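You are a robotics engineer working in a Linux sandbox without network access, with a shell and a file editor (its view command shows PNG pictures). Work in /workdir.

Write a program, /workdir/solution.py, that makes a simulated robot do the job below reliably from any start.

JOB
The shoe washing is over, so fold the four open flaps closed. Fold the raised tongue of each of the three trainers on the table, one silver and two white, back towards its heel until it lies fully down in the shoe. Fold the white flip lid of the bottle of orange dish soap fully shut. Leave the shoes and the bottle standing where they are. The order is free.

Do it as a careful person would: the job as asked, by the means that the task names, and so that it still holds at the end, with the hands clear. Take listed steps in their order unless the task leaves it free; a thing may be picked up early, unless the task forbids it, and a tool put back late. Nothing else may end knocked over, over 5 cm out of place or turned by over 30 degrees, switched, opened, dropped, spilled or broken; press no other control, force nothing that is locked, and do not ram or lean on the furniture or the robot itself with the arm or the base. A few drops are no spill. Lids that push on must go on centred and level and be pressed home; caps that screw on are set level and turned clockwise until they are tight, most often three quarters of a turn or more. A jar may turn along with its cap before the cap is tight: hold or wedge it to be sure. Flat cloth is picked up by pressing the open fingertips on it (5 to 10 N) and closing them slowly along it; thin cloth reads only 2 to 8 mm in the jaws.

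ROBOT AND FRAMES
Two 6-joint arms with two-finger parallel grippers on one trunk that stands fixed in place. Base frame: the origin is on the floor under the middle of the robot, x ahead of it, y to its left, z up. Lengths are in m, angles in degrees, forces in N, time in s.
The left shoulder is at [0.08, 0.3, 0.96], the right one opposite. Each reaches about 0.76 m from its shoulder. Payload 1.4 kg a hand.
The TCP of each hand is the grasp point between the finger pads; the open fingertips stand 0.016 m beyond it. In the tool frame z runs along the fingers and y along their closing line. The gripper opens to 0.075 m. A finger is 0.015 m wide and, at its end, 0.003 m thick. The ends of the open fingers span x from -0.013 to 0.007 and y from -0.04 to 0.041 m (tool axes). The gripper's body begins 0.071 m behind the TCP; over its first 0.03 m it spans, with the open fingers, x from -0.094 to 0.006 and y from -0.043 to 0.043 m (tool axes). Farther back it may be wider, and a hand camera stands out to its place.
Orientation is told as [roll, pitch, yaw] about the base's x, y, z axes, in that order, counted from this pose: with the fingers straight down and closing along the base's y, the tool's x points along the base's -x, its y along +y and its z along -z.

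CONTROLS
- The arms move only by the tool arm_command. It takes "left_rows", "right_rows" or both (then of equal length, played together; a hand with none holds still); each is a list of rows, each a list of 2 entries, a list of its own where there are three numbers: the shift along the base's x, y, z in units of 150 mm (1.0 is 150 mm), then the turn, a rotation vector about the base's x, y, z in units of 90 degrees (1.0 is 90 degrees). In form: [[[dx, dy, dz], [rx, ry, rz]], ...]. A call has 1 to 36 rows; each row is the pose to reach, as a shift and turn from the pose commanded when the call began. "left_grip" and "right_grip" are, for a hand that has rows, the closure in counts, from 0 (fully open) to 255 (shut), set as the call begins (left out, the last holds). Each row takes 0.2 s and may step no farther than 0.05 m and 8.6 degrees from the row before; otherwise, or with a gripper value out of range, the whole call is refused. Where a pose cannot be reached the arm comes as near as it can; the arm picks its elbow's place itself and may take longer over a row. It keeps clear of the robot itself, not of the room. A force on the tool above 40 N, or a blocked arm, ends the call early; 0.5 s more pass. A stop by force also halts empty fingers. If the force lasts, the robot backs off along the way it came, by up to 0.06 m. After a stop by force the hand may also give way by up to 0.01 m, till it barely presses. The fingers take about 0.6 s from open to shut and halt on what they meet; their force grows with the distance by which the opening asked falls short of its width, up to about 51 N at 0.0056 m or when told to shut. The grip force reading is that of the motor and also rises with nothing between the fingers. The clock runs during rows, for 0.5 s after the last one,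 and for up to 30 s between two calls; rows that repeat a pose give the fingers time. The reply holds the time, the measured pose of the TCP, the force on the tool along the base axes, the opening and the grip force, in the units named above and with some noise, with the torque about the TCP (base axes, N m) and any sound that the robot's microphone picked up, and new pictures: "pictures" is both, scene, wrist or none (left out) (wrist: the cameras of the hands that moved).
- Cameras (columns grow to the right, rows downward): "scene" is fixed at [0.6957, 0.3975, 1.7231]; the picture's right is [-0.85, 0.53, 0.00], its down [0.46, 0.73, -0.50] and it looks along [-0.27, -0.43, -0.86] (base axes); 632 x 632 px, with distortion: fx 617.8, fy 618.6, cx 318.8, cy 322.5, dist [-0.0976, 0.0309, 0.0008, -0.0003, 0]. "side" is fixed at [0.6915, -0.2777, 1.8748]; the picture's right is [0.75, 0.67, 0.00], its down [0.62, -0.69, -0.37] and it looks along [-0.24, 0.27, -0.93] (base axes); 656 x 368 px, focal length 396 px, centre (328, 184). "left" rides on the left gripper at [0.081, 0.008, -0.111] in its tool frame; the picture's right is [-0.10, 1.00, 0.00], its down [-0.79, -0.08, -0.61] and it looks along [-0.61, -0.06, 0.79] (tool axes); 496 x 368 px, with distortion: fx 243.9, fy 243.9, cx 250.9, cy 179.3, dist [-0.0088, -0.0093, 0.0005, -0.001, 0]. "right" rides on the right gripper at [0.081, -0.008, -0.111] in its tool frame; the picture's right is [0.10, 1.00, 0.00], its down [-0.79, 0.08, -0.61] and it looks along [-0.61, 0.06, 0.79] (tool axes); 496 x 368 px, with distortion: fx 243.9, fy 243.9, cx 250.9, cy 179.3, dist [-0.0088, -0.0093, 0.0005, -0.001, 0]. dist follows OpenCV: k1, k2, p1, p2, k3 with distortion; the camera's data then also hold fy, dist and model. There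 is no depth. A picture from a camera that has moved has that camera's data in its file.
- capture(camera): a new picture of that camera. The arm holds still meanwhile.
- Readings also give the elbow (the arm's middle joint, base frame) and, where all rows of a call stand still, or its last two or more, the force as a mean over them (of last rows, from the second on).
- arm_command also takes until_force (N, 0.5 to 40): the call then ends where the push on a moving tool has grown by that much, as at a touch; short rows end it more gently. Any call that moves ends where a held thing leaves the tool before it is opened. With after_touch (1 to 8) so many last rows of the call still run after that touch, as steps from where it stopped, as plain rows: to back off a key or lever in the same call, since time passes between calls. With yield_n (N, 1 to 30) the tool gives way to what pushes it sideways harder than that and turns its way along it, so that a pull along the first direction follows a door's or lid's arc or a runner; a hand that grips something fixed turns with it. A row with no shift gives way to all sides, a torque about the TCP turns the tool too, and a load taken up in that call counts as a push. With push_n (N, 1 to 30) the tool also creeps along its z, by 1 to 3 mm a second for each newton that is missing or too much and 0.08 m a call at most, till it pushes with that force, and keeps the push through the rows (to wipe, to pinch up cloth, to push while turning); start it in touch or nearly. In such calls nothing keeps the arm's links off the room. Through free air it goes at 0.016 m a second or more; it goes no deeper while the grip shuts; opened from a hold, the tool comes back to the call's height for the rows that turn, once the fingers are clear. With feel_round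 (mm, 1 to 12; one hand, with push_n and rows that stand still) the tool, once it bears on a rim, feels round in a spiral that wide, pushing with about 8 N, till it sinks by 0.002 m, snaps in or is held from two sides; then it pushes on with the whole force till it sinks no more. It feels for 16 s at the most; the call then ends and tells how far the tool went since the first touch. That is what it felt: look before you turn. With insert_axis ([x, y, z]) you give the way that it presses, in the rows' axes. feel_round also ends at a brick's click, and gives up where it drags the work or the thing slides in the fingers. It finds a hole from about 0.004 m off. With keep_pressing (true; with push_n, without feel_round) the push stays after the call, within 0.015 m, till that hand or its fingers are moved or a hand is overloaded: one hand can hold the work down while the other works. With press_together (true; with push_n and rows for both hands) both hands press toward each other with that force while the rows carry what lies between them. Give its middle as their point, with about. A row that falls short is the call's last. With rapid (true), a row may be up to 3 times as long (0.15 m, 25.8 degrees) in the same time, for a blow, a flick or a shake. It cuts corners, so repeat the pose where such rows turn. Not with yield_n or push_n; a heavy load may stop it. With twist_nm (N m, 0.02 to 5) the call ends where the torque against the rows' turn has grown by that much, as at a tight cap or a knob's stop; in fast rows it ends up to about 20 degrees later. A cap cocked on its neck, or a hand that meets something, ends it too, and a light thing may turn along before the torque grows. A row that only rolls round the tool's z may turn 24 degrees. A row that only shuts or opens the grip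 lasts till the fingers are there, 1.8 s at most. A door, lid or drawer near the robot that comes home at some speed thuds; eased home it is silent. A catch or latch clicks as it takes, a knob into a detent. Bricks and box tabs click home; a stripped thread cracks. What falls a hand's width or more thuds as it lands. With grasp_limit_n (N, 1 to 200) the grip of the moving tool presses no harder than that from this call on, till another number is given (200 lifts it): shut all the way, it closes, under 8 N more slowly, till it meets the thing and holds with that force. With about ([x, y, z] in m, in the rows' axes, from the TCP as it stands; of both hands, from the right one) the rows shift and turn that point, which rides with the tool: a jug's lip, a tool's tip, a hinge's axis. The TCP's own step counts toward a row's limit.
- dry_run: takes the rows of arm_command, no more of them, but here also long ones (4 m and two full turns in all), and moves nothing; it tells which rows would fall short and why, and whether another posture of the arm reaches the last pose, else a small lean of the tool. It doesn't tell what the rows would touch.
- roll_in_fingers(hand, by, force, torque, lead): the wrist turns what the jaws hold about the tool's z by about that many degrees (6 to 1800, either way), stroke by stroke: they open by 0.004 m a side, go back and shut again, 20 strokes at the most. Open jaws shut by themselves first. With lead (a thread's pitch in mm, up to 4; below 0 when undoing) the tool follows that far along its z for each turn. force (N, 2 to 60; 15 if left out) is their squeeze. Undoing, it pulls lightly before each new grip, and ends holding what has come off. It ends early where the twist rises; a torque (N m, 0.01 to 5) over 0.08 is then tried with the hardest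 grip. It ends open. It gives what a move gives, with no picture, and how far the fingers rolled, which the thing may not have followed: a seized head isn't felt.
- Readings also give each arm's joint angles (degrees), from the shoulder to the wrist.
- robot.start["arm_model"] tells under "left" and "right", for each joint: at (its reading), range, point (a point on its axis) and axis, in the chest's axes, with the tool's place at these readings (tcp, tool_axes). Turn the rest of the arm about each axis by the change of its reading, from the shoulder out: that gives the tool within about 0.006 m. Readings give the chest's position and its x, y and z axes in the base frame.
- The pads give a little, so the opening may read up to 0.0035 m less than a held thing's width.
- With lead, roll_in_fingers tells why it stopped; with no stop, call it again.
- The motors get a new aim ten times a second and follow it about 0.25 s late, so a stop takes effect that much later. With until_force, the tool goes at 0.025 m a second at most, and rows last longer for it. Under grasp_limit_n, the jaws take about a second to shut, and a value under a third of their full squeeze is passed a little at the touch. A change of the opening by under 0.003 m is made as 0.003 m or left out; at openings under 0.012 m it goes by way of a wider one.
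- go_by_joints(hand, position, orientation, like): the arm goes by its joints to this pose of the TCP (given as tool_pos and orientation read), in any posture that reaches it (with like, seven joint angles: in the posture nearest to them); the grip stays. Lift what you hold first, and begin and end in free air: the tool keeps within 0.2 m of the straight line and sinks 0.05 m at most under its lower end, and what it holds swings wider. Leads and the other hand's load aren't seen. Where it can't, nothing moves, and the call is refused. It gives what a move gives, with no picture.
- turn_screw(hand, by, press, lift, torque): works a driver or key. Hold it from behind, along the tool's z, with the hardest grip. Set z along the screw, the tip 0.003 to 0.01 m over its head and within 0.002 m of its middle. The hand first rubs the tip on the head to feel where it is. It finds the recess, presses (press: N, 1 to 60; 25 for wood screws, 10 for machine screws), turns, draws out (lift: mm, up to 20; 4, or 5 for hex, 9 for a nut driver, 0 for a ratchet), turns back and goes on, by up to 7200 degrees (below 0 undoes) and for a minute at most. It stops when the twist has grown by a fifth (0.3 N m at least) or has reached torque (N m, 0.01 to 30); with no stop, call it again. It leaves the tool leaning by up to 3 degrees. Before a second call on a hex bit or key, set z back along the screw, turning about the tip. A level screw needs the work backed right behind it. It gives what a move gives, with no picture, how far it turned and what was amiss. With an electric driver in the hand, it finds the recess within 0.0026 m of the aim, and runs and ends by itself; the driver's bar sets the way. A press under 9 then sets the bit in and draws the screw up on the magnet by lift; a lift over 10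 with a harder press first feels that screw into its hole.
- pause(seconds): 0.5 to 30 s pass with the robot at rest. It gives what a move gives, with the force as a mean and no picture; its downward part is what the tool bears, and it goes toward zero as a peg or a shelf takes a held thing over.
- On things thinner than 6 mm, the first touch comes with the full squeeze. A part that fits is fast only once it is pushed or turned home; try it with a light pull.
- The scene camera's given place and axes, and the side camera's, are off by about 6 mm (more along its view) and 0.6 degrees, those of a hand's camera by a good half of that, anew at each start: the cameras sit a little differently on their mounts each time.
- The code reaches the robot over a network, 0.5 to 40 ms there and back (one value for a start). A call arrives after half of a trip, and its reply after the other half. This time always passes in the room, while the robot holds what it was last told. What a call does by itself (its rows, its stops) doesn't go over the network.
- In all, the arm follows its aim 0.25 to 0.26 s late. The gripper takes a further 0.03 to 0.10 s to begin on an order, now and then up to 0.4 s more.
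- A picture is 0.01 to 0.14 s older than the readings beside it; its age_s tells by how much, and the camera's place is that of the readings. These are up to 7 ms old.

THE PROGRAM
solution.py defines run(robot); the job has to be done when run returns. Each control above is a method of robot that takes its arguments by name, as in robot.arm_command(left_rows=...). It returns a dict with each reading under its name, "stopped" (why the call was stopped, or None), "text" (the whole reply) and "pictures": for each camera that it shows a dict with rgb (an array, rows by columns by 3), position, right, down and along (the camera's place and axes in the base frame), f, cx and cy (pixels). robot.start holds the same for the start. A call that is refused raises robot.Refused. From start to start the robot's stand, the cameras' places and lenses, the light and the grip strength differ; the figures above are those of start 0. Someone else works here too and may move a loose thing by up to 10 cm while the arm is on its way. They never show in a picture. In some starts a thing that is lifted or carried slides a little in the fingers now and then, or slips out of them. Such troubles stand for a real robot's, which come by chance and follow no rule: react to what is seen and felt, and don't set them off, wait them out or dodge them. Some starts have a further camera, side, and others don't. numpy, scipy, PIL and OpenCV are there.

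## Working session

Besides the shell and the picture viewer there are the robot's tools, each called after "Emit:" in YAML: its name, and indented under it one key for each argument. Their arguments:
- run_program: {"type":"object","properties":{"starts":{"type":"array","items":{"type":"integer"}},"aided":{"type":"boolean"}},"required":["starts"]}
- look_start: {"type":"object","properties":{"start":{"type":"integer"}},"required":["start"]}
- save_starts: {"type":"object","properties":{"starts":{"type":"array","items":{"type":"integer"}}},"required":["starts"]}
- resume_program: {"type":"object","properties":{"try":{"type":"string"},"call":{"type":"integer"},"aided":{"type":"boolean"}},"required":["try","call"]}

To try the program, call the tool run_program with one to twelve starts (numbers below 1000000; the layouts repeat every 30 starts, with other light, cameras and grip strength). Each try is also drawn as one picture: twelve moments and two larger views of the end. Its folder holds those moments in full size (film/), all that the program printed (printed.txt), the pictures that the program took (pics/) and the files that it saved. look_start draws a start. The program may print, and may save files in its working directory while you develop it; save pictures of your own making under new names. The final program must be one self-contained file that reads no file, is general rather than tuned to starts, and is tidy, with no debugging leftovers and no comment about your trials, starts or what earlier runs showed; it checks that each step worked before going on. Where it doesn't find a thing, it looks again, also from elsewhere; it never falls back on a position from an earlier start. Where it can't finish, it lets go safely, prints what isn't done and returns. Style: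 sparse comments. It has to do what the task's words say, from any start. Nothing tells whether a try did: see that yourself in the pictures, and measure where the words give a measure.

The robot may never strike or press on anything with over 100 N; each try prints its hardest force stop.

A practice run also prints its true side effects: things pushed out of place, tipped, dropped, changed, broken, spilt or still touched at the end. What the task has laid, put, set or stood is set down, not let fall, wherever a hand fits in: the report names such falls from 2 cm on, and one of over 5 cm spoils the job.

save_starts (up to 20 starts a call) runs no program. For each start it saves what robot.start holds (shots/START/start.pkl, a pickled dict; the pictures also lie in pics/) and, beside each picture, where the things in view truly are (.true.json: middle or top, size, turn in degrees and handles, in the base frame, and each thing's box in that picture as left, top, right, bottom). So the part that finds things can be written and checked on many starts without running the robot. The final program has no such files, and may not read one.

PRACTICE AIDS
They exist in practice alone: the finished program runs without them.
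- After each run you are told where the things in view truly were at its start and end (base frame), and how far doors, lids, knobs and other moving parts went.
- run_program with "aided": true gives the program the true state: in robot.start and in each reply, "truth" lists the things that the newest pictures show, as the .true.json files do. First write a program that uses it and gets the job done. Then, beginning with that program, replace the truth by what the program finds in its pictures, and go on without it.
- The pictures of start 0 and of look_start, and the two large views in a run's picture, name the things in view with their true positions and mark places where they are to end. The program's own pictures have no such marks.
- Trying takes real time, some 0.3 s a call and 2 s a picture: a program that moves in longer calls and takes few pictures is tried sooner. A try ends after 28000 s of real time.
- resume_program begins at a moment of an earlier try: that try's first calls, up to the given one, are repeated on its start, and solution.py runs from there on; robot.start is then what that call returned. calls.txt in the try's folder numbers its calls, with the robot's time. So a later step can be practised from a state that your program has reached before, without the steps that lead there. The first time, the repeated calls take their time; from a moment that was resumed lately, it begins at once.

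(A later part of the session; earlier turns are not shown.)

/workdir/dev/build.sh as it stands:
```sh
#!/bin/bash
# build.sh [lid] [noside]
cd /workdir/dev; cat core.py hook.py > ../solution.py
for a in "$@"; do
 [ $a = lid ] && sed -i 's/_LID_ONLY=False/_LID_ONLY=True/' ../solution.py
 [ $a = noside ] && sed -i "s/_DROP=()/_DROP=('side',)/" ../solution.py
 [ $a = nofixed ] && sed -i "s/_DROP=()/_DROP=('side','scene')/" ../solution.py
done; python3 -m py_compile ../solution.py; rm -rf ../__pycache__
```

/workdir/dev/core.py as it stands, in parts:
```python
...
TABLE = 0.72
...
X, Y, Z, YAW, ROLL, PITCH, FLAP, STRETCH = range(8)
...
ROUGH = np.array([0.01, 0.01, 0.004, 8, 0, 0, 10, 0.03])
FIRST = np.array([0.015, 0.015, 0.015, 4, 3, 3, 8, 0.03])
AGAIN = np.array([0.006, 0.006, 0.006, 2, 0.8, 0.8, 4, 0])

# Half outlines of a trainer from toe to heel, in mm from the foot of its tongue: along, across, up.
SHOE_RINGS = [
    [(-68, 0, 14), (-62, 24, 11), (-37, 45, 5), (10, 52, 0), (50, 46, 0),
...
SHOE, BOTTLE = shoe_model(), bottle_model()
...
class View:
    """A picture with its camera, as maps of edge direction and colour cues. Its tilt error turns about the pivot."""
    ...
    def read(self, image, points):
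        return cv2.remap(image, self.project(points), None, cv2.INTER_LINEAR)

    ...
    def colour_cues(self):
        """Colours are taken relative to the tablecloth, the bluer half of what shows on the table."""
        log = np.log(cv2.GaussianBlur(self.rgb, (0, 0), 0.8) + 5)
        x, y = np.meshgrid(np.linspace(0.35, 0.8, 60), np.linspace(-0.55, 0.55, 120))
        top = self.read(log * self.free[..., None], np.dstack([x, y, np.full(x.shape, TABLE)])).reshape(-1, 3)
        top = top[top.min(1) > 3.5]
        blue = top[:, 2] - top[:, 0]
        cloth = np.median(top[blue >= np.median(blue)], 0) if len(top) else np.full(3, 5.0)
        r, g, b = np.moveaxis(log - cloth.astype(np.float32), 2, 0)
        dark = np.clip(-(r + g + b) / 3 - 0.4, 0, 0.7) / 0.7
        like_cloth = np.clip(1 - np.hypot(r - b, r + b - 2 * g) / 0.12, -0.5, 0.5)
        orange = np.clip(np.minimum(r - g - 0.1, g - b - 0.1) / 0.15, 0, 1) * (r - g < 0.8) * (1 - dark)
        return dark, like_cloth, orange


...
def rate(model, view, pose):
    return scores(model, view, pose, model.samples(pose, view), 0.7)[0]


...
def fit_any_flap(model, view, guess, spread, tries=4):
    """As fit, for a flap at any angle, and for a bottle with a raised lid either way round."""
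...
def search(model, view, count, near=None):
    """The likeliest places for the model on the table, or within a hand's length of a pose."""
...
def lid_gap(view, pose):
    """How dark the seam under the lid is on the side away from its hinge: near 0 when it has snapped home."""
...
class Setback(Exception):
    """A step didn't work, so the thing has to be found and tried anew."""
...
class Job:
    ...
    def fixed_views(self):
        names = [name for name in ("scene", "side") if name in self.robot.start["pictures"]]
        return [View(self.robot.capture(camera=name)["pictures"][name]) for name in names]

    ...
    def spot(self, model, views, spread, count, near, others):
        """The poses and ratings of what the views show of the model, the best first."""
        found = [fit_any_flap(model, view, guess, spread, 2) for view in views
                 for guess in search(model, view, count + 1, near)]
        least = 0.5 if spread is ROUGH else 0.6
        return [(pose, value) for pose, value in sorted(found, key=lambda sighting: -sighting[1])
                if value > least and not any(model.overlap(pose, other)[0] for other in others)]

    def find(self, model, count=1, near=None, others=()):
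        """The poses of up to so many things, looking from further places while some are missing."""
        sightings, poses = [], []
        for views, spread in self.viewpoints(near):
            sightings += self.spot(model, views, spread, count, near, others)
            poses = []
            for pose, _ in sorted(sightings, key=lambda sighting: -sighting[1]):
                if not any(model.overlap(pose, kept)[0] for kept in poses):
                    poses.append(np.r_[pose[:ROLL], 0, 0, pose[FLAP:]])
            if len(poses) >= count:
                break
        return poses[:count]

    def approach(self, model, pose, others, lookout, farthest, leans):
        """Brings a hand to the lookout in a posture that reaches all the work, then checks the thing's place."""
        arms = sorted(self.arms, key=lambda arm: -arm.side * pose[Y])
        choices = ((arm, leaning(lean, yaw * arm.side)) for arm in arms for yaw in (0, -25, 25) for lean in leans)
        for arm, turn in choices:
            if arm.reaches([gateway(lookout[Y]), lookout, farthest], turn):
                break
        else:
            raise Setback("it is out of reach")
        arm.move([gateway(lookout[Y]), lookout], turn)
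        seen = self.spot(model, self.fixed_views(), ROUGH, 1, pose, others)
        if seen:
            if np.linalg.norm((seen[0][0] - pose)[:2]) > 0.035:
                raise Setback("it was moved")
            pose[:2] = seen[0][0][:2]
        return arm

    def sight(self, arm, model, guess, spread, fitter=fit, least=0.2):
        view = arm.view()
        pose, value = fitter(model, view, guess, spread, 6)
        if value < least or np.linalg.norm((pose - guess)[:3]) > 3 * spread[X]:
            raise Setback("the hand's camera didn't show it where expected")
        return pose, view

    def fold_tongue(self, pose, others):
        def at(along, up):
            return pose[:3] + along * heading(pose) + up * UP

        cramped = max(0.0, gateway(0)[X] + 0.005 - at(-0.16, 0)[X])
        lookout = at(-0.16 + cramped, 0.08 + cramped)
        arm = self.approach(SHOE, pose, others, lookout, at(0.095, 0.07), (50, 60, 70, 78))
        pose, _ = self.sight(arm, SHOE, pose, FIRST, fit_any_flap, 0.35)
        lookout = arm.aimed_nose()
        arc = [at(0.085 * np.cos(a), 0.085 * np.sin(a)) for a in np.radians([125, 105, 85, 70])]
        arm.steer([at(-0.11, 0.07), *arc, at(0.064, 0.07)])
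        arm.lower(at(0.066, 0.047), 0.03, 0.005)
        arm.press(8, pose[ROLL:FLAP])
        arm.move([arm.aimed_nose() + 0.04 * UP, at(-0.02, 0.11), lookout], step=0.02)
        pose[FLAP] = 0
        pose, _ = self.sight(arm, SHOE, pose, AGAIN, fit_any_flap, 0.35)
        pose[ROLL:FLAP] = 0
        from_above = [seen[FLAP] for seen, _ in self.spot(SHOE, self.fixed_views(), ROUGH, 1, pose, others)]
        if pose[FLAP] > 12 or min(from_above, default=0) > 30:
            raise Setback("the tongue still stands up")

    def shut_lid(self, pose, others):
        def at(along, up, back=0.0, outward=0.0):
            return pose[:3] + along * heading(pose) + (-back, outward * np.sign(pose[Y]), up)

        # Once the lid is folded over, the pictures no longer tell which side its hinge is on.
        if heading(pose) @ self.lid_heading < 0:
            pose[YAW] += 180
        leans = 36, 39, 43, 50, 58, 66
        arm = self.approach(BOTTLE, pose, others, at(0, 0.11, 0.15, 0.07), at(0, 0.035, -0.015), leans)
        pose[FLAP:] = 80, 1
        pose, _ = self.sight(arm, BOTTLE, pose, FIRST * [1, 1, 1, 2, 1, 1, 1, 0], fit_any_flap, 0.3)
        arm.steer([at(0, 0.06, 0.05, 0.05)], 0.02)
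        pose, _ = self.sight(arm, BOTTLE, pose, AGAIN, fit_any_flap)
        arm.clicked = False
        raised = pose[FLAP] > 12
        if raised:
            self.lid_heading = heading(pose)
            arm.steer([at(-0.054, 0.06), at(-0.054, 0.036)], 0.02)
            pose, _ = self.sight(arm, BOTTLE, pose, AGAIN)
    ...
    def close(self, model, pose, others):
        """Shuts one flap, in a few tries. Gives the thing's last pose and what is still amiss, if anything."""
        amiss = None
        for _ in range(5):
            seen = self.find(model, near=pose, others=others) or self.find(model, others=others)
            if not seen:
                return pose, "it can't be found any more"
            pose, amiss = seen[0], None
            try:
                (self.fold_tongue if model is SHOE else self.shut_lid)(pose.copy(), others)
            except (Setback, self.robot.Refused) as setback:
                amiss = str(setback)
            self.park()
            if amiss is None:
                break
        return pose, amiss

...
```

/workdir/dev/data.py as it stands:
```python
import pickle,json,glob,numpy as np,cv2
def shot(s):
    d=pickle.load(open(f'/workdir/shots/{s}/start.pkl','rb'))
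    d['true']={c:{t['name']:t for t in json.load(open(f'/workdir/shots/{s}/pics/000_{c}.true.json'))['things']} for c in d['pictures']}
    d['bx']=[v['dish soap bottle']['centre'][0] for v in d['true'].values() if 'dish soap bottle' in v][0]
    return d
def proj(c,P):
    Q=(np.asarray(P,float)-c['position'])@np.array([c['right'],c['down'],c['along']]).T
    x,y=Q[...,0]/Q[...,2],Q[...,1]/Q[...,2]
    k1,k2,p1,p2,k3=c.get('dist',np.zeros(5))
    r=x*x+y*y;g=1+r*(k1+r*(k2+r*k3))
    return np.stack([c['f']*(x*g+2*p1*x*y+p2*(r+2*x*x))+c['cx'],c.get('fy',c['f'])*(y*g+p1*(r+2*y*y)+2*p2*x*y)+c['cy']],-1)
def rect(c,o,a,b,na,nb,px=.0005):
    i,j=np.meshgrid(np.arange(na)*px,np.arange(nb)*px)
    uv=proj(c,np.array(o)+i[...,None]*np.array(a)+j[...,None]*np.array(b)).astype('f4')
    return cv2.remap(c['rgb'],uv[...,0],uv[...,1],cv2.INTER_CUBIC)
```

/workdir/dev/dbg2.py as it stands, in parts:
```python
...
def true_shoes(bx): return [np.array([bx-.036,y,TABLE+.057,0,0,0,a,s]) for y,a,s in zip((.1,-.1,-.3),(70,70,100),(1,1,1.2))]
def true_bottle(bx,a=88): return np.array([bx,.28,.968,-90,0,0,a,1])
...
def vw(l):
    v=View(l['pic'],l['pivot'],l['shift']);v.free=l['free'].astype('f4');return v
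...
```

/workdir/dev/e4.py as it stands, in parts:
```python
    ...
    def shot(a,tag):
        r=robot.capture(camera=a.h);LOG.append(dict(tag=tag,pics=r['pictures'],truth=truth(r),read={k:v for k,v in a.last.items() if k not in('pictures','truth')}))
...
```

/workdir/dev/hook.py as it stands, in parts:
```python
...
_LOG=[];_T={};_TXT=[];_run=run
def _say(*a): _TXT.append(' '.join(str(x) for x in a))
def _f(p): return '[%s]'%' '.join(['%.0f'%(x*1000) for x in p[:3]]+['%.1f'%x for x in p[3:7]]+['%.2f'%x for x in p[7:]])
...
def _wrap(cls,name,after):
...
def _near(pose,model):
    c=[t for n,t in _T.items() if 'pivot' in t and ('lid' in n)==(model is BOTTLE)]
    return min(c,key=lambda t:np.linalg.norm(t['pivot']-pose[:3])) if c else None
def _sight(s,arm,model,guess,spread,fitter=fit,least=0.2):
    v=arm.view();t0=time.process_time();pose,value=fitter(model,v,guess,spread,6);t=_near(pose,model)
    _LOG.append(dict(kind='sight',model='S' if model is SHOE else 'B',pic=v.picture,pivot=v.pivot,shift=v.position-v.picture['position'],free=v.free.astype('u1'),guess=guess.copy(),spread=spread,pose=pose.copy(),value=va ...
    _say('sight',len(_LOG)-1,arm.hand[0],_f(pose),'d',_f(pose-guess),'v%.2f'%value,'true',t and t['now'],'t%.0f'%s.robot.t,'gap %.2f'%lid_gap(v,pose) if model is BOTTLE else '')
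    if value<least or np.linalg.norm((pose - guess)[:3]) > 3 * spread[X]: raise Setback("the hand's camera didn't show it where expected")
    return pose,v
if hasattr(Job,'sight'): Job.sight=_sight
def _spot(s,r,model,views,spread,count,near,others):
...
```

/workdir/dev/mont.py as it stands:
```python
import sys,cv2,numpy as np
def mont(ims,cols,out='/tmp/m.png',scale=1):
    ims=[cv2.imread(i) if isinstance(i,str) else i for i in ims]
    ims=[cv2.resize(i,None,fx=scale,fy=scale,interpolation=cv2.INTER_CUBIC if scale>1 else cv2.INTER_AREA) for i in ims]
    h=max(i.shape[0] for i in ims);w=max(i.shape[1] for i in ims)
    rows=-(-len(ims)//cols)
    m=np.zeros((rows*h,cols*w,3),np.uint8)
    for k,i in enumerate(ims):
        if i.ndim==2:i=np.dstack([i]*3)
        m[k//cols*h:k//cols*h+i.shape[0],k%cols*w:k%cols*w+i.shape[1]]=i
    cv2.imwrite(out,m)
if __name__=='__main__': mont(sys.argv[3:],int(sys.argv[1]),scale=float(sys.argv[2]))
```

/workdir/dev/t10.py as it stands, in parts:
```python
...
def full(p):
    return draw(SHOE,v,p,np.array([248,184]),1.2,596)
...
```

```bash
cd /workdir/dev; cat > t12.py <<'E'
from dbg2 import *
import glob,os
def make(q,near,lo=3.5):
    def colour_cues(self):
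        log = np.log(cv2.GaussianBlur(self.rgb, (0, 0), 0.8) + 5)
        x, y = np.meshgrid(np.linspace(0.35, 0.8, 60), np.linspace(-0.55, 0.55, 120))
        P=np.dstack([x, y, np.full(x.shape, TABLE)])
        top = self.read(log * self.free[..., None], P)
        ok=top.min(2)>lo
        if near:
            s=P-self.position; ok&=-s[...,2]/np.linalg.norm(s,axis=2)>np.sin(np.radians(near))
        top=top[ok]
        blue = top[:, 2] - top[:, 0]
        cloth = np.median(top[blue >= np.quantile(blue,q)], 0) if len(top) else np.full(3, 5.0)
        self.cloth=cloth,len(top)
        r, g, b = np.moveaxis(log - cloth.astype(np.float32), 2, 0)
        dark = np.clip(-(r + g + b) / 3 - 0.4, 0, 0.7) / 0.7
        like_cloth = np.clip(1 - np.hypot(r - b, r + b - 2 * g) / 0.12, -0.5, 0.5)
        orange = np.clip(np.minimum(r - g - 0.1, g - b - 0.1) / 0.15, 0, 1) * (r - g < 0.8) * (1 - dark)
        return dark, like_cloth, orange
    return colour_cues
if __name__=='__main__':
  S=[]
  for f in sorted(glob.glob('/workdir/runs/0*/log.pkl')):
    run=f.split('/')[-2]
    try: L=log(run)
    except Exception as e: continue
    S+=[(run,i,l) for i,l in enumerate(L) if isinstance(l,dict) and l.get('kind')=='sight' and 'free' in l and len(l['pose'])==8 and (l['model']=='S' or l['spread'][0]>.01)]
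  for q,near in (.5,0),(.75,0),(.9,0),(.5,20),(.75,20),(.5,25),(.75,25):
    View.colour_cues=make(q,near)
    out={'S':[],'B':[]}
    for run,i,l in S:
        v=vw(l);m=SHOE if l['model']=='S' else BOTTLE
        out[l['model']].append((rate(m,v,l['pose']),v.cloth[1]))
    print(q,near,*['%s %s n%d'%(k,np.round(np.percentile(np.array(o)[:,0],[0,5,10,25,50,100]),2),np.array(o)[:,1].min()) for k,o in out.items()])
E
OMP_NUM_THREADS=1 python3 t12.py; ls t*.py; head -30 t9.py
```

```text
0.5 0 S [0.17 0.19 0.38 0.55 0.65 0.8 ] n3200 B [0.39 0.6  0.71 0.74 0.78 0.85] n898
0.75 0 S [0.51 0.55 0.57 0.63 0.68 0.84] n3200 B [0.39 0.6  0.71 0.74 0.8  0.87] n898
0.9 0 S [0.35 0.39 0.56 0.64 0.71 0.86] n3200 B [0.38 0.43 0.44 0.46 0.5  0.84] n898
0.5 20 S [0.45 0.52 0.54 0.61 0.68 0.85] n1184 B [0.39 0.6  0.71 0.74 0.78 0.85] n898
0.75 20 S [0.52 0.56 0.6  0.68 0.72 0.86] n1184 B [0.39 0.6  0.71 0.74 0.8  0.87] n898
0.5 25 S [0.47 0.52 0.56 0.64 0.69 0.86] n527 B [0.39 0.6  0.71 0.74 0.78 0.86] n898
0.75 25 S [0.5  0.52 0.57 0.68 0.72 0.87] n527 B [0.39 0.6  0.71 0.74 0.79 0.87] n898
t1.py
t10.py
t11.py
t12.py
t2.py
t3.py
t4.py
t5.py
t6.py
t7.py
t8.py
t9.py
from kin import *
from scipy.optimize import minimize
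N=np.array([.005,0,.015]);idx=[0,1,3,4,5,6];K=np.array([80,80,80,10,10,10.])
def nose(q6):
    q=np.zeros(7);q[idx]=np.degrees(q6);p,R=fk('left',q);return p+R@N
def jac(q):return np.array([(nose(q+d)-nose(q-d))/2e-4 for d in np.eye(6)*1e-4]).T
for x,ths in((.5,(15,25,36,43)),(.55,(27,36,43)),(.6,(33,36,43,50))):
  for th in ths:
    R=rpy(0,-th,0);p=np.array([x,.27,.979]);q,e=ik('left',p-R@N,R);q=np.radians(q[idx]);J=jac(q)
    Hz=np.array([(jac(q+d)[2]-jac(q-d)[2])/2e-3 for d in np.eye(6)*1e-3]);out=[]
    for F in (10,20,30,35):
        H=np.diag(K)-F*Hz;C=J@np.linalg.inv(H)@J.T;S=np.linalg.inv(C)
        out.append('F%d cx%.1f cy%.1f'%(F,1e3/S[0,0],1e3/S[1,1]))
    print(x,th,'wrist deg/N %.2f'%abs(np.degrees(J[2,3]/10)),'lead/N %.1f'%(1e3*np.linalg.norm(J@(J[2]/K))),*out)
```

Emit:
save_starts:
  starts: [40,41,42,43,44,45]

```text
shots/40: start.pkl, pics/000_scene.true.json, pics/000_right.true.json, pics/000_left.true.json, pics/000_side.true.json
shots/41: start.pkl, pics/000_scene.true.json, pics/000_right.true.json, pics/000_left.true.json, pics/000_side.true.json
shots/42: start.pkl, pics/000_scene.true.json, pics/000_right.true.json, pics/000_left.true.json, pics/000_side.true.json
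shots/43: start.pkl, pics/000_scene.true.json, pics/000_right.true.json, pics/000_left.true.json, pics/000_side.true.json
shots/44: start.pkl, pics/000_scene.true.json, pics/000_right.true.json, pics/000_left.true.json, pics/000_side.true.json
shots/45: start.pkl, pics/000_scene.true.json, pics/000_right.true.json, pics/000_left.true.json, pics/000_side.true.json
```

```bash
cd /workdir/dev; cat data.py; ls ../shots | tr '\n' ' '; for f in t3 t4 t5 t6 t7 t8; do echo "== $f"; head -14 $f.py | cut -c1-200; done
```

```text
import pickle,json,glob,numpy as np,cv2
def shot(s):
    d=pickle.load(open(f'/workdir/shots/{s}/start.pkl','rb'))
    d['true']={c:{t['name']:t for t in json.load(open(f'/workdir/shots/{s}/pics/000_{c}.true.json'))['things']} for c in d['pictures']}
    d['bx']=[v['dish soap bottle']['centre'][0] for v in d['true'].values() if 'dish soap bottle' in v][0]
    return d
def proj(c,P):
    Q=(np.asarray(P,float)-c['position'])@np.array([c['right'],c['down'],c['along']]).T
    x,y=Q[...,0]/Q[...,2],Q[...,1]/Q[...,2]
    k1,k2,p1,p2,k3=c.get('dist',np.zeros(5))
    r=x*x+y*y;g=1+r*(k1+r*(k2+r*k3))
    return np.stack([c['f']*(x*g+2*p1*x*y+p2*(r+2*x*x))+c['cx'],c.get('fy',c['f'])*(y*g+p1*(r+2*y*y)+2*p2*x*y)+c['cy']],-1)
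def rect(c,o,a,b,na,nb,px=.0005):
    i,j=np.meshgrid(np.arange(na)*px,np.arange(nb)*px)
    uv=proj(c,np.array(o)+i[...,None]*np.array(a)+j[...,None]*np.array(b)).astype('f4')
    return cv2.remap(c['rgb'],uv[...,0],uv[...,1],cv2.INTER_CUBIC)
0 1 10 11 12 13 14 15 16 17 18 19 2 20 21 22 23 24 25 26 27 28 29 3 30 31 32 33 34 35 36 37 38 39 4 40 41 42 43 44 45 5 6 7 8 9 == t3
from dbg2 import *
for s in range(int(sys.argv[1]),40,2):
    d=shot(s);o='%2d'%s;t=time.time()
    for c in('scene','side'):
        v=View(d['pictures'][c])
        for M,T,n in((SHOE,true_shoes(d['bx']),4),(BOTTLE,[true_bottle(d['bx'])],2)):
            for g in search(M,v,n):
                q,sc=fit_any_flap(M,v,g,ROUGH,2)
                e=[np.linalg.norm((q-p)[:3]) for p in T];k=np.argmin(e)
                if e[k]<.04: o+=' %.2f%s(%d)'%(sc,'F' if abs((q[3]-T[k][3]+180)%360-180)>20 else '',q[6]-T[k][6])+('s' if abs(q[7]-T[k][7])>.1 else '')
                else: o+=' x%.2f'%sc
            o+=' |'
    print(o,'%.0fs'%(time.time()-t),flush=True)
== t4
from dbg2 import *
rng=np.random.default_rng(0)
for run in ('013_start2','013_start23','013_start28','013_start3'):
    L=[l for l in log(run) if l['kind']=='sight']
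    for l in L:
        m=SHOE if l['model']=='S' else BOTTLE
        if m is BOTTLE and l is not L[6]: continue
        v=vw(l);out=[]
        for d in (.03,.05,.08,.1):
            a=rng.uniform(0,6.28);g=l['guess']+np.r_[d*np.cos(a),d*np.sin(a),np.zeros(6)]
            p,val=fit_any_flap(m,v,g,l['spread'],6)
            out.append('%.2f(e%.0f f%.0f)'%(val,1000*np.linalg.norm((p-l['pose'])[:3]),p[FLAP]))
        print(run,l['model'],'%.2f f%.0f'%(l['value'],l['pose'][FLAP]),*out)
== t5
from dbg2 import *
ims=[]
for run in ('013_start23','013_start28','013_start2'):
    L=[l for l in log(run) if l['kind']=='sight']
    for l in (L[0],L[2]):
        ims.append(overlay(SHOE,vw(l),l['pose'],400,1.3));print(run,l['truth']['now'],l['pose'][FLAP])
cv2.imwrite('/tmp/m.png',np.vstack([np.hstack(ims[0::2]),np.hstack(ims[1::2])]))
== t6
from dbg2 import *
for run in ('013_start2','013_start23','013_start28','013_start3'):
    L=log(run);sp=[l for l in L if l['kind']=='spot' and l['model']=='B'][0];s0=L[0]
    shoes=[l['pose'].copy() for l in L if l['kind']=='sight' and l['model']=='S'][1::2]
    for name,l in (('open',s0),('shut',sp)):
      for pic in l['pics']:
        v=View(pic);out=[]
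        for k,p in enumerate(shoes):
            p[ROLL:FLAP]=0
            f=Job.spot(None,SHOE,[v],ROUGH,1,p,shoes[:k]+shoes[k+1:])
            out.append(' '.join('%.2f/f%.0f/d%.0f'%(val,q[FLAP],1000*np.linalg.norm((q-p)[:2])) for q,val in f))
        print(run,name,pic['rgb'].shape[0],' | '.join(out))
== t7
from dbg2 import *
for run,bx in (('016_start17',.55),('016_start18',.6),('016_start19',.5)):
    for l in log(run):
        if l['kind']!='spot' or not l['pics']: continue
        m=SHOE if l['model']=='S' else BOTTLE
        if l['near'] is not None and l['near'][0]>.8: continue
        T=true_shoes(bx) if m is SHOE else [true_bottle(bx)]
        p=l['pics'][0];ax=np.array([p['right'],p['down'],p['along']])
        nose=np.array(p['position'])+ax.T@np.array([0,-.017,.146])
        v=View(p,nose)
        f=Job.spot(None,m,[v],FIRST,3 if m is SHOE else 1,None,[])
        print(run,l['model'],np.round(p['position'][1],2),*['%.2f(%.0f,%.0f y%.0f f%.0f e%.0f)'%(val,q[0]*1e3,q[1]*1e3,q[3],q[6],1e3*min(np.linalg.norm((q-t)[:2]) for t in T)) for q,val in f])
== t8
from kin import *
N=np.array([.005,0,.015])
for x in (.5,.55,.6,.62,.65,.7):
  out=[]
  for name,p in (('look',[x-.15,.35,1.078]),('near',[x-.05,.33,1.028]),('beside',[x,.334,1.028]),('far',[x+.015,.28,1.003]),('press',[x,.27,.979])):
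    ok=[]
    for th in range(0,70,3):
        R=rpy(0,-th,0);q,e=ik('left',np.array(p)-R@N,R)
        if e<.001 and q[3]>20: ok.append(th)
    out.append('%s %d-%d'%(name,min(ok),max(ok)) if ok else name+' none')
  print(x,*out)
for th in (20,28,36,43):
    R=rpy(0,-th,0);p=np.array([.6,.27,.979]);q,e=ik('left',p-R@N,R);P=fk('left',q,True)[2];print(th,q.round(),[(p-P[i]).round(3).tolist() for i in (1,3,4)])
```

```bash
cd /workdir/dev; python3 - <<'E'
s=open('core.py').read()
old=s[s.index('        """Colours are taken relative'):s.index('        r, g, b = np.moveaxis')]
new='''        """Colours are taken relative to the tablecloth: the bluest quarter of the table, where not seen edge-on."""
        log = np.log(cv2.GaussianBlur(self.rgb, (0, 0), 0.8) + 5)
        x, y = np.meshgrid(np.linspace(0.35, 0.8, 60), np.linspace(-0.55, 0.55, 120))
        table = np.dstack([x, y, np.full(x.shape, TABLE)])
        steep = np.linalg.norm(table - self.position, axis=2) < 3 * (self.position[Z] - TABLE)
        top = self.read(log * self.free[..., None], table)
        top = top[steep & (top.min(2) > 3.5)]
        blue = top[:, 2] - top[:, 0]
        cloth = np.median(top[blue >= np.quantile(blue, 0.75)], 0) if len(top) else np.full(3, 5.0)
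'''
s=s.replace(old,new)
open('core.py','w').write(s)
E
cat > t13.py <<'E'
from dbg2 import *
from t12 import make
if sys.argv[1]=='old': View.colour_cues=make(.5,0)
res=[]
for s in range(46):
    d=shot(s)
    for c in('scene','side'):
        if c not in d['pictures']: continue
        v=View(d['pictures'][c])
        for M,T,n in((SHOE,true_shoes(d['bx']),4),(BOTTLE,[true_bottle(d['bx'])],2)):
            good={};bad=[0]
            for g in search(M,v,n):
                q,sc=fit_any_flap(M,v,g,ROUGH,2)
                e=[np.linalg.norm((q-p)[:3]) for p in T];k=np.argmin(e)
                if e[k]<.04: good[k]=(sc,e[k])
                else: bad.append(sc)
            res.append((s,c,M is SHOE,[good.get(k,(0,0)) for k in range(len(T))],max(bad)))
for c in('scene','side'):
    for m in (True,False):
        R=[r for r in res if r[1]==c and r[2]==m]
        G=np.array([g for r in R for g in r[3]]);B=np.array([r[4] for r in R])
        print(sys.argv[1],c,'shoe' if m else 'bottle',len(R),'true',np.round(np.percentile(G[:,0],[0,2,5,25,50]),2),'n<.5',(G[:,0]<.5).sum(),'false',np.round(np.percentile(B,[50,90,100]),2),'err',np.round(np.percentile(G[:,1],[50,90,100])*1e3))
E
(OMP_NUM_THREADS=1 python3 t13.py old > /tmp/o1 &  OMP_NUM_THREADS=1 python3 t13.py new > /tmp/o2; wait); cat /tmp/o1 /tmp/o2
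```

```text
Still running in the background as job /tmp/bash_jobs.1000/dacbc3418dd5 (pid 4964).
```

```bash
cat /tmp/bash_jobs.1000/dacbc3418dd5/rc 2>/dev/null; cat /tmp/o1 /tmp/o2; ps aux | grep t13 | head
```

```text
agent     4993  0.0  0.0   4320  2644 ?        S    01:12   0:00 grep t13
```

```bash
cat /tmp/o1 /tmp/o2; cat /tmp/bash_jobs.1000/dacbc3418dd5/stderr
```

```text
old scene shoe 46 true [0.63 0.67 0.73 0.86 0.94] n<.5 0 false [0.57 0.77 0.84] err [ 9. 18. 31.]
old scene bottle 46 true [0.   0.52 0.62 0.83 0.91] n<.5 1 false [0.33 0.49 0.88] err [ 9. 20. 32.]
old side shoe 46 true [0.81 0.89 0.92 1.04 1.09] n<.5 0 false [0.61 0.65 0.8 ] err [ 8. 11. 17.]
old side bottle 46 true [0.   0.   0.   0.76 0.85] n<.5 6 false [0.37 0.55 0.66] err [ 7. 11. 36.]
new scene shoe 46 true [0.65 0.7  0.76 0.89 0.96] n<.5 0 false [0.54 0.77 0.86] err [ 9. 18. 31.]
new scene bottle 46 true [0.   0.53 0.67 0.84 0.91] n<.5 1 false [0.34 0.5  0.88] err [ 9. 19. 32.]
new side shoe 46 true [0.8  0.89 0.93 1.04 1.08] n<.5 0 false [0.6  0.65 0.75] err [ 8. 11. 15.]
new side bottle 46 true [0.   0.   0.   0.75 0.84] n<.5 6 false [0.37 0.53 0.66] err [ 7. 11. 36.]
```

```bash
cd /workdir/dev; cat > t14.py <<'E'
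from dbg2 import *
res=[]
for s in range(int(sys.argv[1]),46,2):
    d=shot(s);v=View(d['pictures']['scene'])
    for M,T,n in((SHOE,true_shoes(d['bx']),4),(BOTTLE,[true_bottle(d['bx'])],2)):
        F=[fit_any_flap(M,v,g,ROUGH,2) for g in search(M,v,n)]
        E=[min(np.linalg.norm((q-p)[:3]) for p in T) for q,_ in F]
        res.append((s,M is SHOE,F,E))
pickle.dump(res,open('/tmp/r14_%s.pkl'%sys.argv[1],'wb'))
E
(OMP_NUM_THREADS=1 python3 t14.py 0 &  OMP_NUM_THREADS=1 python3 t14.py 1; wait); python3 - <<'E'
import pickle,numpy as np
R=sorted(pickle.load(open('/tmp/r14_0.pkl','rb'))+pickle.load(open('/tmp/r14_1.pkl','rb')),key=lambda r:r[0])
for s,m,F,E in R:
    g=[f[1] for f,e in zip(F,E) if e<.04];b=[(f,e) for f,e in zip(F,E) if e>=.04]
    if len(g)<(3 if m else 1) or b and max(f[1] for f,e in b)>min(g)-.15:
        print(s,'S' if m else 'B',np.round(g,2),[(np.round(f[0][[0,1,3,6]],2).tolist(),round(float(f[1]),2),round(float(e),3)) for f,e in b])
E
```

```text
3 S [0.92 0.77 0.71] [([0.31, 0.44, 58.59, 113.33], 0.62, 0.425)]
6 S [0.89 1.09 0.78] [([0.31, 0.35, 67.08, 109.0], 0.69, 0.357)]
14 S [0.95 1.04 0.86] [([0.67, 0.5, -68.92, -0.57], 0.82, 0.426)]
15 B [0.88] [([0.59, 0.33, 268.8, 94.03], 0.88, 0.047)]
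18 S [0.86 0.97 0.75] [([0.34, 0.33, 71.1, 116.02], 0.67, 0.321)]
23 B [] [([0.73, -0.01, -107.71, 90.98], 0.19, 0.371), ([0.47, 0.25, 284.5, 54.39], 0.34, 0.043)]
35 S [0.95 0.91 0.8 ] [([0.64, 0.51, -64.85, -1.3], 0.75, 0.434)]
45 S [0.9  1.08 0.83] [([0.71, 0.52, -74.57, -1.98], 0.76, 0.446)]
```

```bash
cd /workdir/dev; python3 - <<'E'
s=open('core.py').read()
def rep(a,b):
    global s
    assert s.count(a)==1,(s.count(a),a)
    s=s.replace(a,b)
rep('''            sightings += self.spot(model, views, spread, count, near, others)
            poses = []
            for pose, _ in sorted(sightings, key=lambda sighting: -sighting[1]):
''','''            sightings += self.spot(model, views, spread, count, near, others)
            # A trainer is harder to mistake while its tongue is up.
            bonus = 0.2 if model is SHOE and near is None else 0
            poses = []
            for pose, _ in sorted(sightings, key=lambda sighting: -sighting[1] - bonus * (sighting[0][FLAP] > 30)):
''')
rep('''        seen = self.spot(model, self.fixed_views(), ROUGH, 1, pose, others)
        if seen:
            if np.linalg.norm((seen[0][0] - pose)[:2]) > 0.035:
                raise Setback("it was moved")
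            pose[:2] = seen[0][0][:2]
        return arm

    def sight(self, arm, model, guess, spread, fitter=fit, least=0.2):
        view = arm.view()
        pose, value = fitter(model, view, guess, spread, 6)
        if value < least or np.linalg.norm((pose - guess)[:3]) > 3 * spread[X]:
            raise Setback("the hand's camera didn't show it where expected")
        return pose, view
''','''        seen = np.array([found[:2] for found, _ in self.spot(model, self.fixed_views(), ROUGH, 1, pose, others)])
        if len(seen):
            if np.linalg.norm(seen[0] - pose[:2]) > 0.035:
                raise Setback("it was moved")
            pose[:2] = seen[np.linalg.norm(seen - seen[0], axis=1) < 0.035].mean(0)
        return arm

    def sight(self, arm, model, guess, spread, fitter=fit, least=0.2, others=None):
        """The thing's pose in the hand's camera. Given the other things, a poor fit leads to a search round about."""
        view = arm.view()
        pose, value = fitter(model, view, guess, spread, 6)
        if np.linalg.norm((pose - guess)[:3]) > 3 * spread[X]:
            value = 0
        if value < CERTAIN and others is not None:
            pose, value = [*self.spot(model, [view], spread, 1, guess, others), (pose, value)][0]
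        if value < least:
            raise Setback("the hand's camera didn't show it where expected")
        return pose, view
''')
rep("least = 0.5 if spread is ROUGH else 0.6","least = LIKELY if spread is ROUGH else CERTAIN")
rep('''AGAIN = np.array([0.006, 0.006, 0.006, 2, 0.8, 0.8, 4, 0])
''','''AGAIN = np.array([0.006, 0.006, 0.006, 2, 0.8, 0.8, 4, 0])
# The least ratings of a find in a fixed camera and in a hand's.
LIKELY, CERTAIN = 0.5, 0.6
''')
rep("def fold_tongue(self, pose, others):","def fold_tongue(self, pose, others, aside):")
rep("lookout = at(-0.16 + cramped, 0.08 + cramped)","lookout = at(-0.16 + cramped, 0.08 + cramped) + (0, aside, 0)")
rep("pose, _ = self.sight(arm, SHOE, pose, FIRST, fit_any_flap, 0.35)","pose, _ = self.sight(arm, SHOE, pose, FIRST, fit_any_flap, 0.35, others)")
rep("def shut_lid(self, pose, others):","def shut_lid(self, pose, others, aside):")
rep("at(0, 0.11, 0.15, 0.07), at(0, 0.035, -0.015), leans)","at(0, 0.11, 0.15, 0.07 + aside), at(0, 0.035, -0.015), leans)")
rep("FIRST * [1, 1, 1, 2, 1, 1, 1, 0], fit_any_flap, 0.3)","FIRST * [1, 1, 1, 2, 1, 1, 1, 0], fit_any_flap, 0.3, others)")
rep('''        """Shuts one flap, in a few tries. Gives the thing's last pose and what is still amiss, if anything."""
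        amiss = None
        for _ in range(5):
''','''        """Shuts one flap, each try from another lookout. Gives the thing's last pose and what is amiss, if anything."""
        amiss = None
        for aside in 0, 0.04, -0.04, 0.02, -0.02:
''')
rep("(pose.copy(), others)\n","(pose.copy(), others, aside)\n")
open('core.py','w').write(s)
E
awk 'length>120{print FILENAME": "FNR": "length}' core.py
cat > t15.py <<'E'
from dbg2 import *
import glob
class A:
    def view(s): return s.v
J=Job.__new__(Job);a=A();S=[]
for f in sorted(glob.glob('/workdir/runs/0*/log.pkl')):
    run=f.split('/')[-2]
    try: L=log(run)
    except Exception as e: continue
    S+=[(run,i,l) for i,l in enumerate(L) if isinstance(l,dict) and l.get('kind')=='sight' and 'free' in l and len(l['pose'])==8 and l['spread'][0]>.01]
S=[x for x in S if x[2]['model']==sys.argv[1]]
S=S[::2] if sys.argv[1]=='S' else S[::3]
rng=np.random.default_rng(1)
for run,i,l in S:
    m=SHOE if l['model']=='S' else BOTTLE;a.v=vw(l);out=[]
    oth=[l['guess']+np.r_[0,d,np.zeros(6)] for d in (-.2,.2)] if m is SHOE else []
    for d in (0,.035,.06,.09):
        t=rng.uniform(0,6.28);g=l['guess']+np.r_[d*np.cos(t),d*np.sin(t),np.zeros(6)]
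        try:
            p,_=J.sight(a,m,g,l['spread'],fit_any_flap,.35 if m is SHOE else .3,oth)
            out.append('%.2f(e%.0f y%.0f f%.0f)'%(rate(m,a.v,p),1000*np.linalg.norm((p-l['pose'])[:3]),(p[YAW]-l['pose'][YAW]+180)%360-180,p[FLAP]-l['pose'][FLAP]))
        except Setback: out.append('rej')
    print(run,i,l['model'],*out,flush=True)
E
(OMP_NUM_THREADS=1 timeout 560 python3 t15.py S > /tmp/o1 &  OMP_NUM_THREADS=1 timeout 560 python3 t15.py B > /tmp/o2; wait); cat /tmp/o1 /tmp/o2
```

```text
011_start1 3 S 0.86(e0 y0 f-0) 0.83(e6 y2 f-15) 0.83(e1 y-0 f-0) 0.85(e1 y0 f-0)
011_start1 12 S 0.77(e0 y0 f0) 0.77(e4 y-1 f6) 0.77(e5 y-1 f8) 0.79(e6 y2 f12)
011_start1 20 S 0.79(e0 y0 f0) 0.82(e2 y0 f8) 0.81(e2 y-1 f7) 0.80(e1 y0 f4)
013_start2 7 S 0.68(e0 y0 f0) 0.68(e0 y-0 f-0) 0.68(e1 y-0 f0) 0.68(e1 y1 f-0)
013_start23 3 S 0.64(e0 y0 f0) 0.62(e3 y0 f-1) 0.63(e2 y1 f0) rej
013_start23 11 S 0.64(e0 y0 f0) 0.65(e2 y0 f0) 0.65(e2 y0 f0) 0.66(e2 y0 f0)
013_start28 7 S 0.72(e0 y0 f0) 0.73(e0 y0 f-0) 0.73(e0 y0 f-0) 0.73(e2 y2 f-0)
013_start3 3 S 0.59(e1 y-0 f-0) 0.57(e4 y-0 f-3) 0.38(e53 y1 f-41) rej
013_start3 11 S 0.73(e0 y0 f0) 0.74(e0 y-0 f0) 0.73(e1 y-0 f-0) 0.73(e1 y-0 f-0)
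016_start17 11 S 0.69(e0 y0 f0) 0.65(e24 y-0 f-27) 0.69(e2 y-0 f-4) 0.72(e9 y2 f-11)
016_start18 5 S 0.71(e0 y0 f0) 0.70(e7 y0 f-5) 0.64(e30 y-0 f-4) 0.67(e16 y-4 f16)
016_start18 17 S 0.68(e0 y0 f0) 0.62(e15 y-0 f-22) 0.65(e6 y-1 f-6) 0.64(e4 y-1 f-5)
016_start19 23 S 0.54(e0 y0 f0) 0.55(e18 y4 f-70) 0.49(e29 y4 f-46) rej
016_start19 33 S 0.67(e0 y0 f0) 0.66(e2 y0 f-0) 0.66(e1 y-1 f0) 0.66(e1 y-1 f0)
025_start41 6 S 0.76(e0 y0 f0) 0.75(e3 y-1 f-0) rej 0.58(e58 y-1 f-74)
025_start41 12 S 0.69(e0 y-1 f1) 0.71(e10 y0 f-29) 0.69(e5 y-0 f1) 0.71(e6 y-0 f2)
025_start41 18 S 0.77(e0 y0 f0) 0.77(e1 y-0 f0) 0.77(e1 y0 f-0) 0.75(e3 y-1 f1)
011_start1 25 B 0.80(e0 y0 f0) 0.81(e4 y-0 f-6) 0.82(e6 y-2 f-6) 0.77(e8 y-9 f-16)
013_start23 16 B 0.86(e1 y0 f78) 0.80(e4 y-179 f2) 0.84(e4 y0 f78) 0.85(e4 y0 f78)
013_start3 16 B 0.85(e0 y0 f0) 0.83(e5 y-0 f-1) 0.81(e4 y5 f2) 0.80(e3 y-9 f-6)
014_start23 4 B 0.82(e0 y0 f0) 0.83(e2 y-0 f1) 0.84(e4 y-0 f1) 0.83(e5 y-1 f1)
014_start7 3 B 0.81(e0 y0 f0) 0.84(e5 y1 f-1) 0.81(e4 y-1 f-0) 0.81(e3 y-1 f-0)
015_start11 3 B 0.80(e0 y0 f0) 0.84(e4 y3 f-11) 0.82(e2 y-2 f-3) 0.80(e7 y-4 f0)
015_start14 3 B 0.82(e0 y0 f0) 0.82(e1 y-1 f-0) 0.82(e3 y-11 f7) 0.83(e2 y-1 f-0)
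015_start8 3 B 0.84(e0 y0 f0) 0.82(e5 y-1 f-1) 0.85(e1 y-1 f-1) 0.83(e1 y-1 f-1)
016_start18 25 B 0.56(e0 y0 f0) rej rej rej
016_start18 42 B 0.78(e0 y0 f0) 0.78(e6 y1 f-1) 0.77(e5 y-10 f5) 0.78(e13 y-2 f2)
017_start16 9 B 0.73(e0 y0 f0) 0.73(e1 y-2 f0) 0.72(e2 y179 f-14) 0.73(e2 y-2 f3)
019_start16 3 B 0.75(e0 y0 f0) 0.74(e4 y1 f1) 0.73(e7 y1 f1) 0.74(e0 y-0 f-0)
019_start18 14 B 0.71(e0 y0 f0) 0.68(e16 y-167 f-8) 0.71(e4 y0 f-2) 0.70(e12 y11 f-4)
020_start18 3 B 0.74(e0 y0 f0) 0.72(e3 y-1 f-3) 0.73(e3 y-0 f-3) 0.71(e12 y10 f-10)
022_start18 3 B 0.82(e0 y0 f0) 0.84(e2 y1 f0) 0.81(e4 y-0 f-1) 0.83(e2 y1 f0)
022_start7 3 B 0.81(e0 y0 f0) 0.79(e4 y-1 f-0) 0.81(e4 y-1 f-0) 0.81(e4 y-1 f0)
023_start2 3 B 0.76(e0 y0 f0) 0.75(e2 y0 f-0) 0.74(e4 y-0 f-0) 0.74(e4 y-0 f0)
```

```bash
cd /workdir/dev; sed -i 's/fit_any_flap, 0.35, others)/fit_any_flap, 0.4, others)/' core.py; python3 - <<'E'
s=open('hook.py').read()
a=s.index('def _sight(');b=s.index("if hasattr(Job,'sight')")
s=s[:a]+'''_si=Job.sight;_V=[]
_wrap(Arm,'view',lambda s,r:_V.append(r))
def _sight(s,arm,model,guess,spread,fitter=fit,least=0.2,others=None):
    ok=True
    try: pose,v=_si(s,arm,model,guess,spread,fitter,least,others)
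    except Setback: ok=False;v=_V[-1];pose=fitter(model,v,guess,spread,6)[0]
    value=rate(model,v,pose);t=_near(pose,model)
    _LOG.append(dict(kind='sight',model='S' if model is SHOE else 'B',pic=v.picture,pivot=v.pivot,shift=v.position-v.picture['position'],free=v.free.astype('u1'),guess=guess.copy(),spread=spread,pose=pose.copy(),value=value,fitter=fitter.__name__,truth=t))
    _say('sight',len(_LOG)-1,arm.hand[0],_f(pose),'d',_f(pose-guess),'v%.2f'%value,'true',t and t['now'],'t%.0f'%s.robot.t,'gap %.2f'%lid_gap(v,pose) if model is BOTTLE else '')
    if not ok: raise Setback("the hand's camera didn't show it where expected")
    return pose,v
'''+s[b:]
open('hook.py','w').write(s)
E
./build.sh noside
```

```text
(no output)
```

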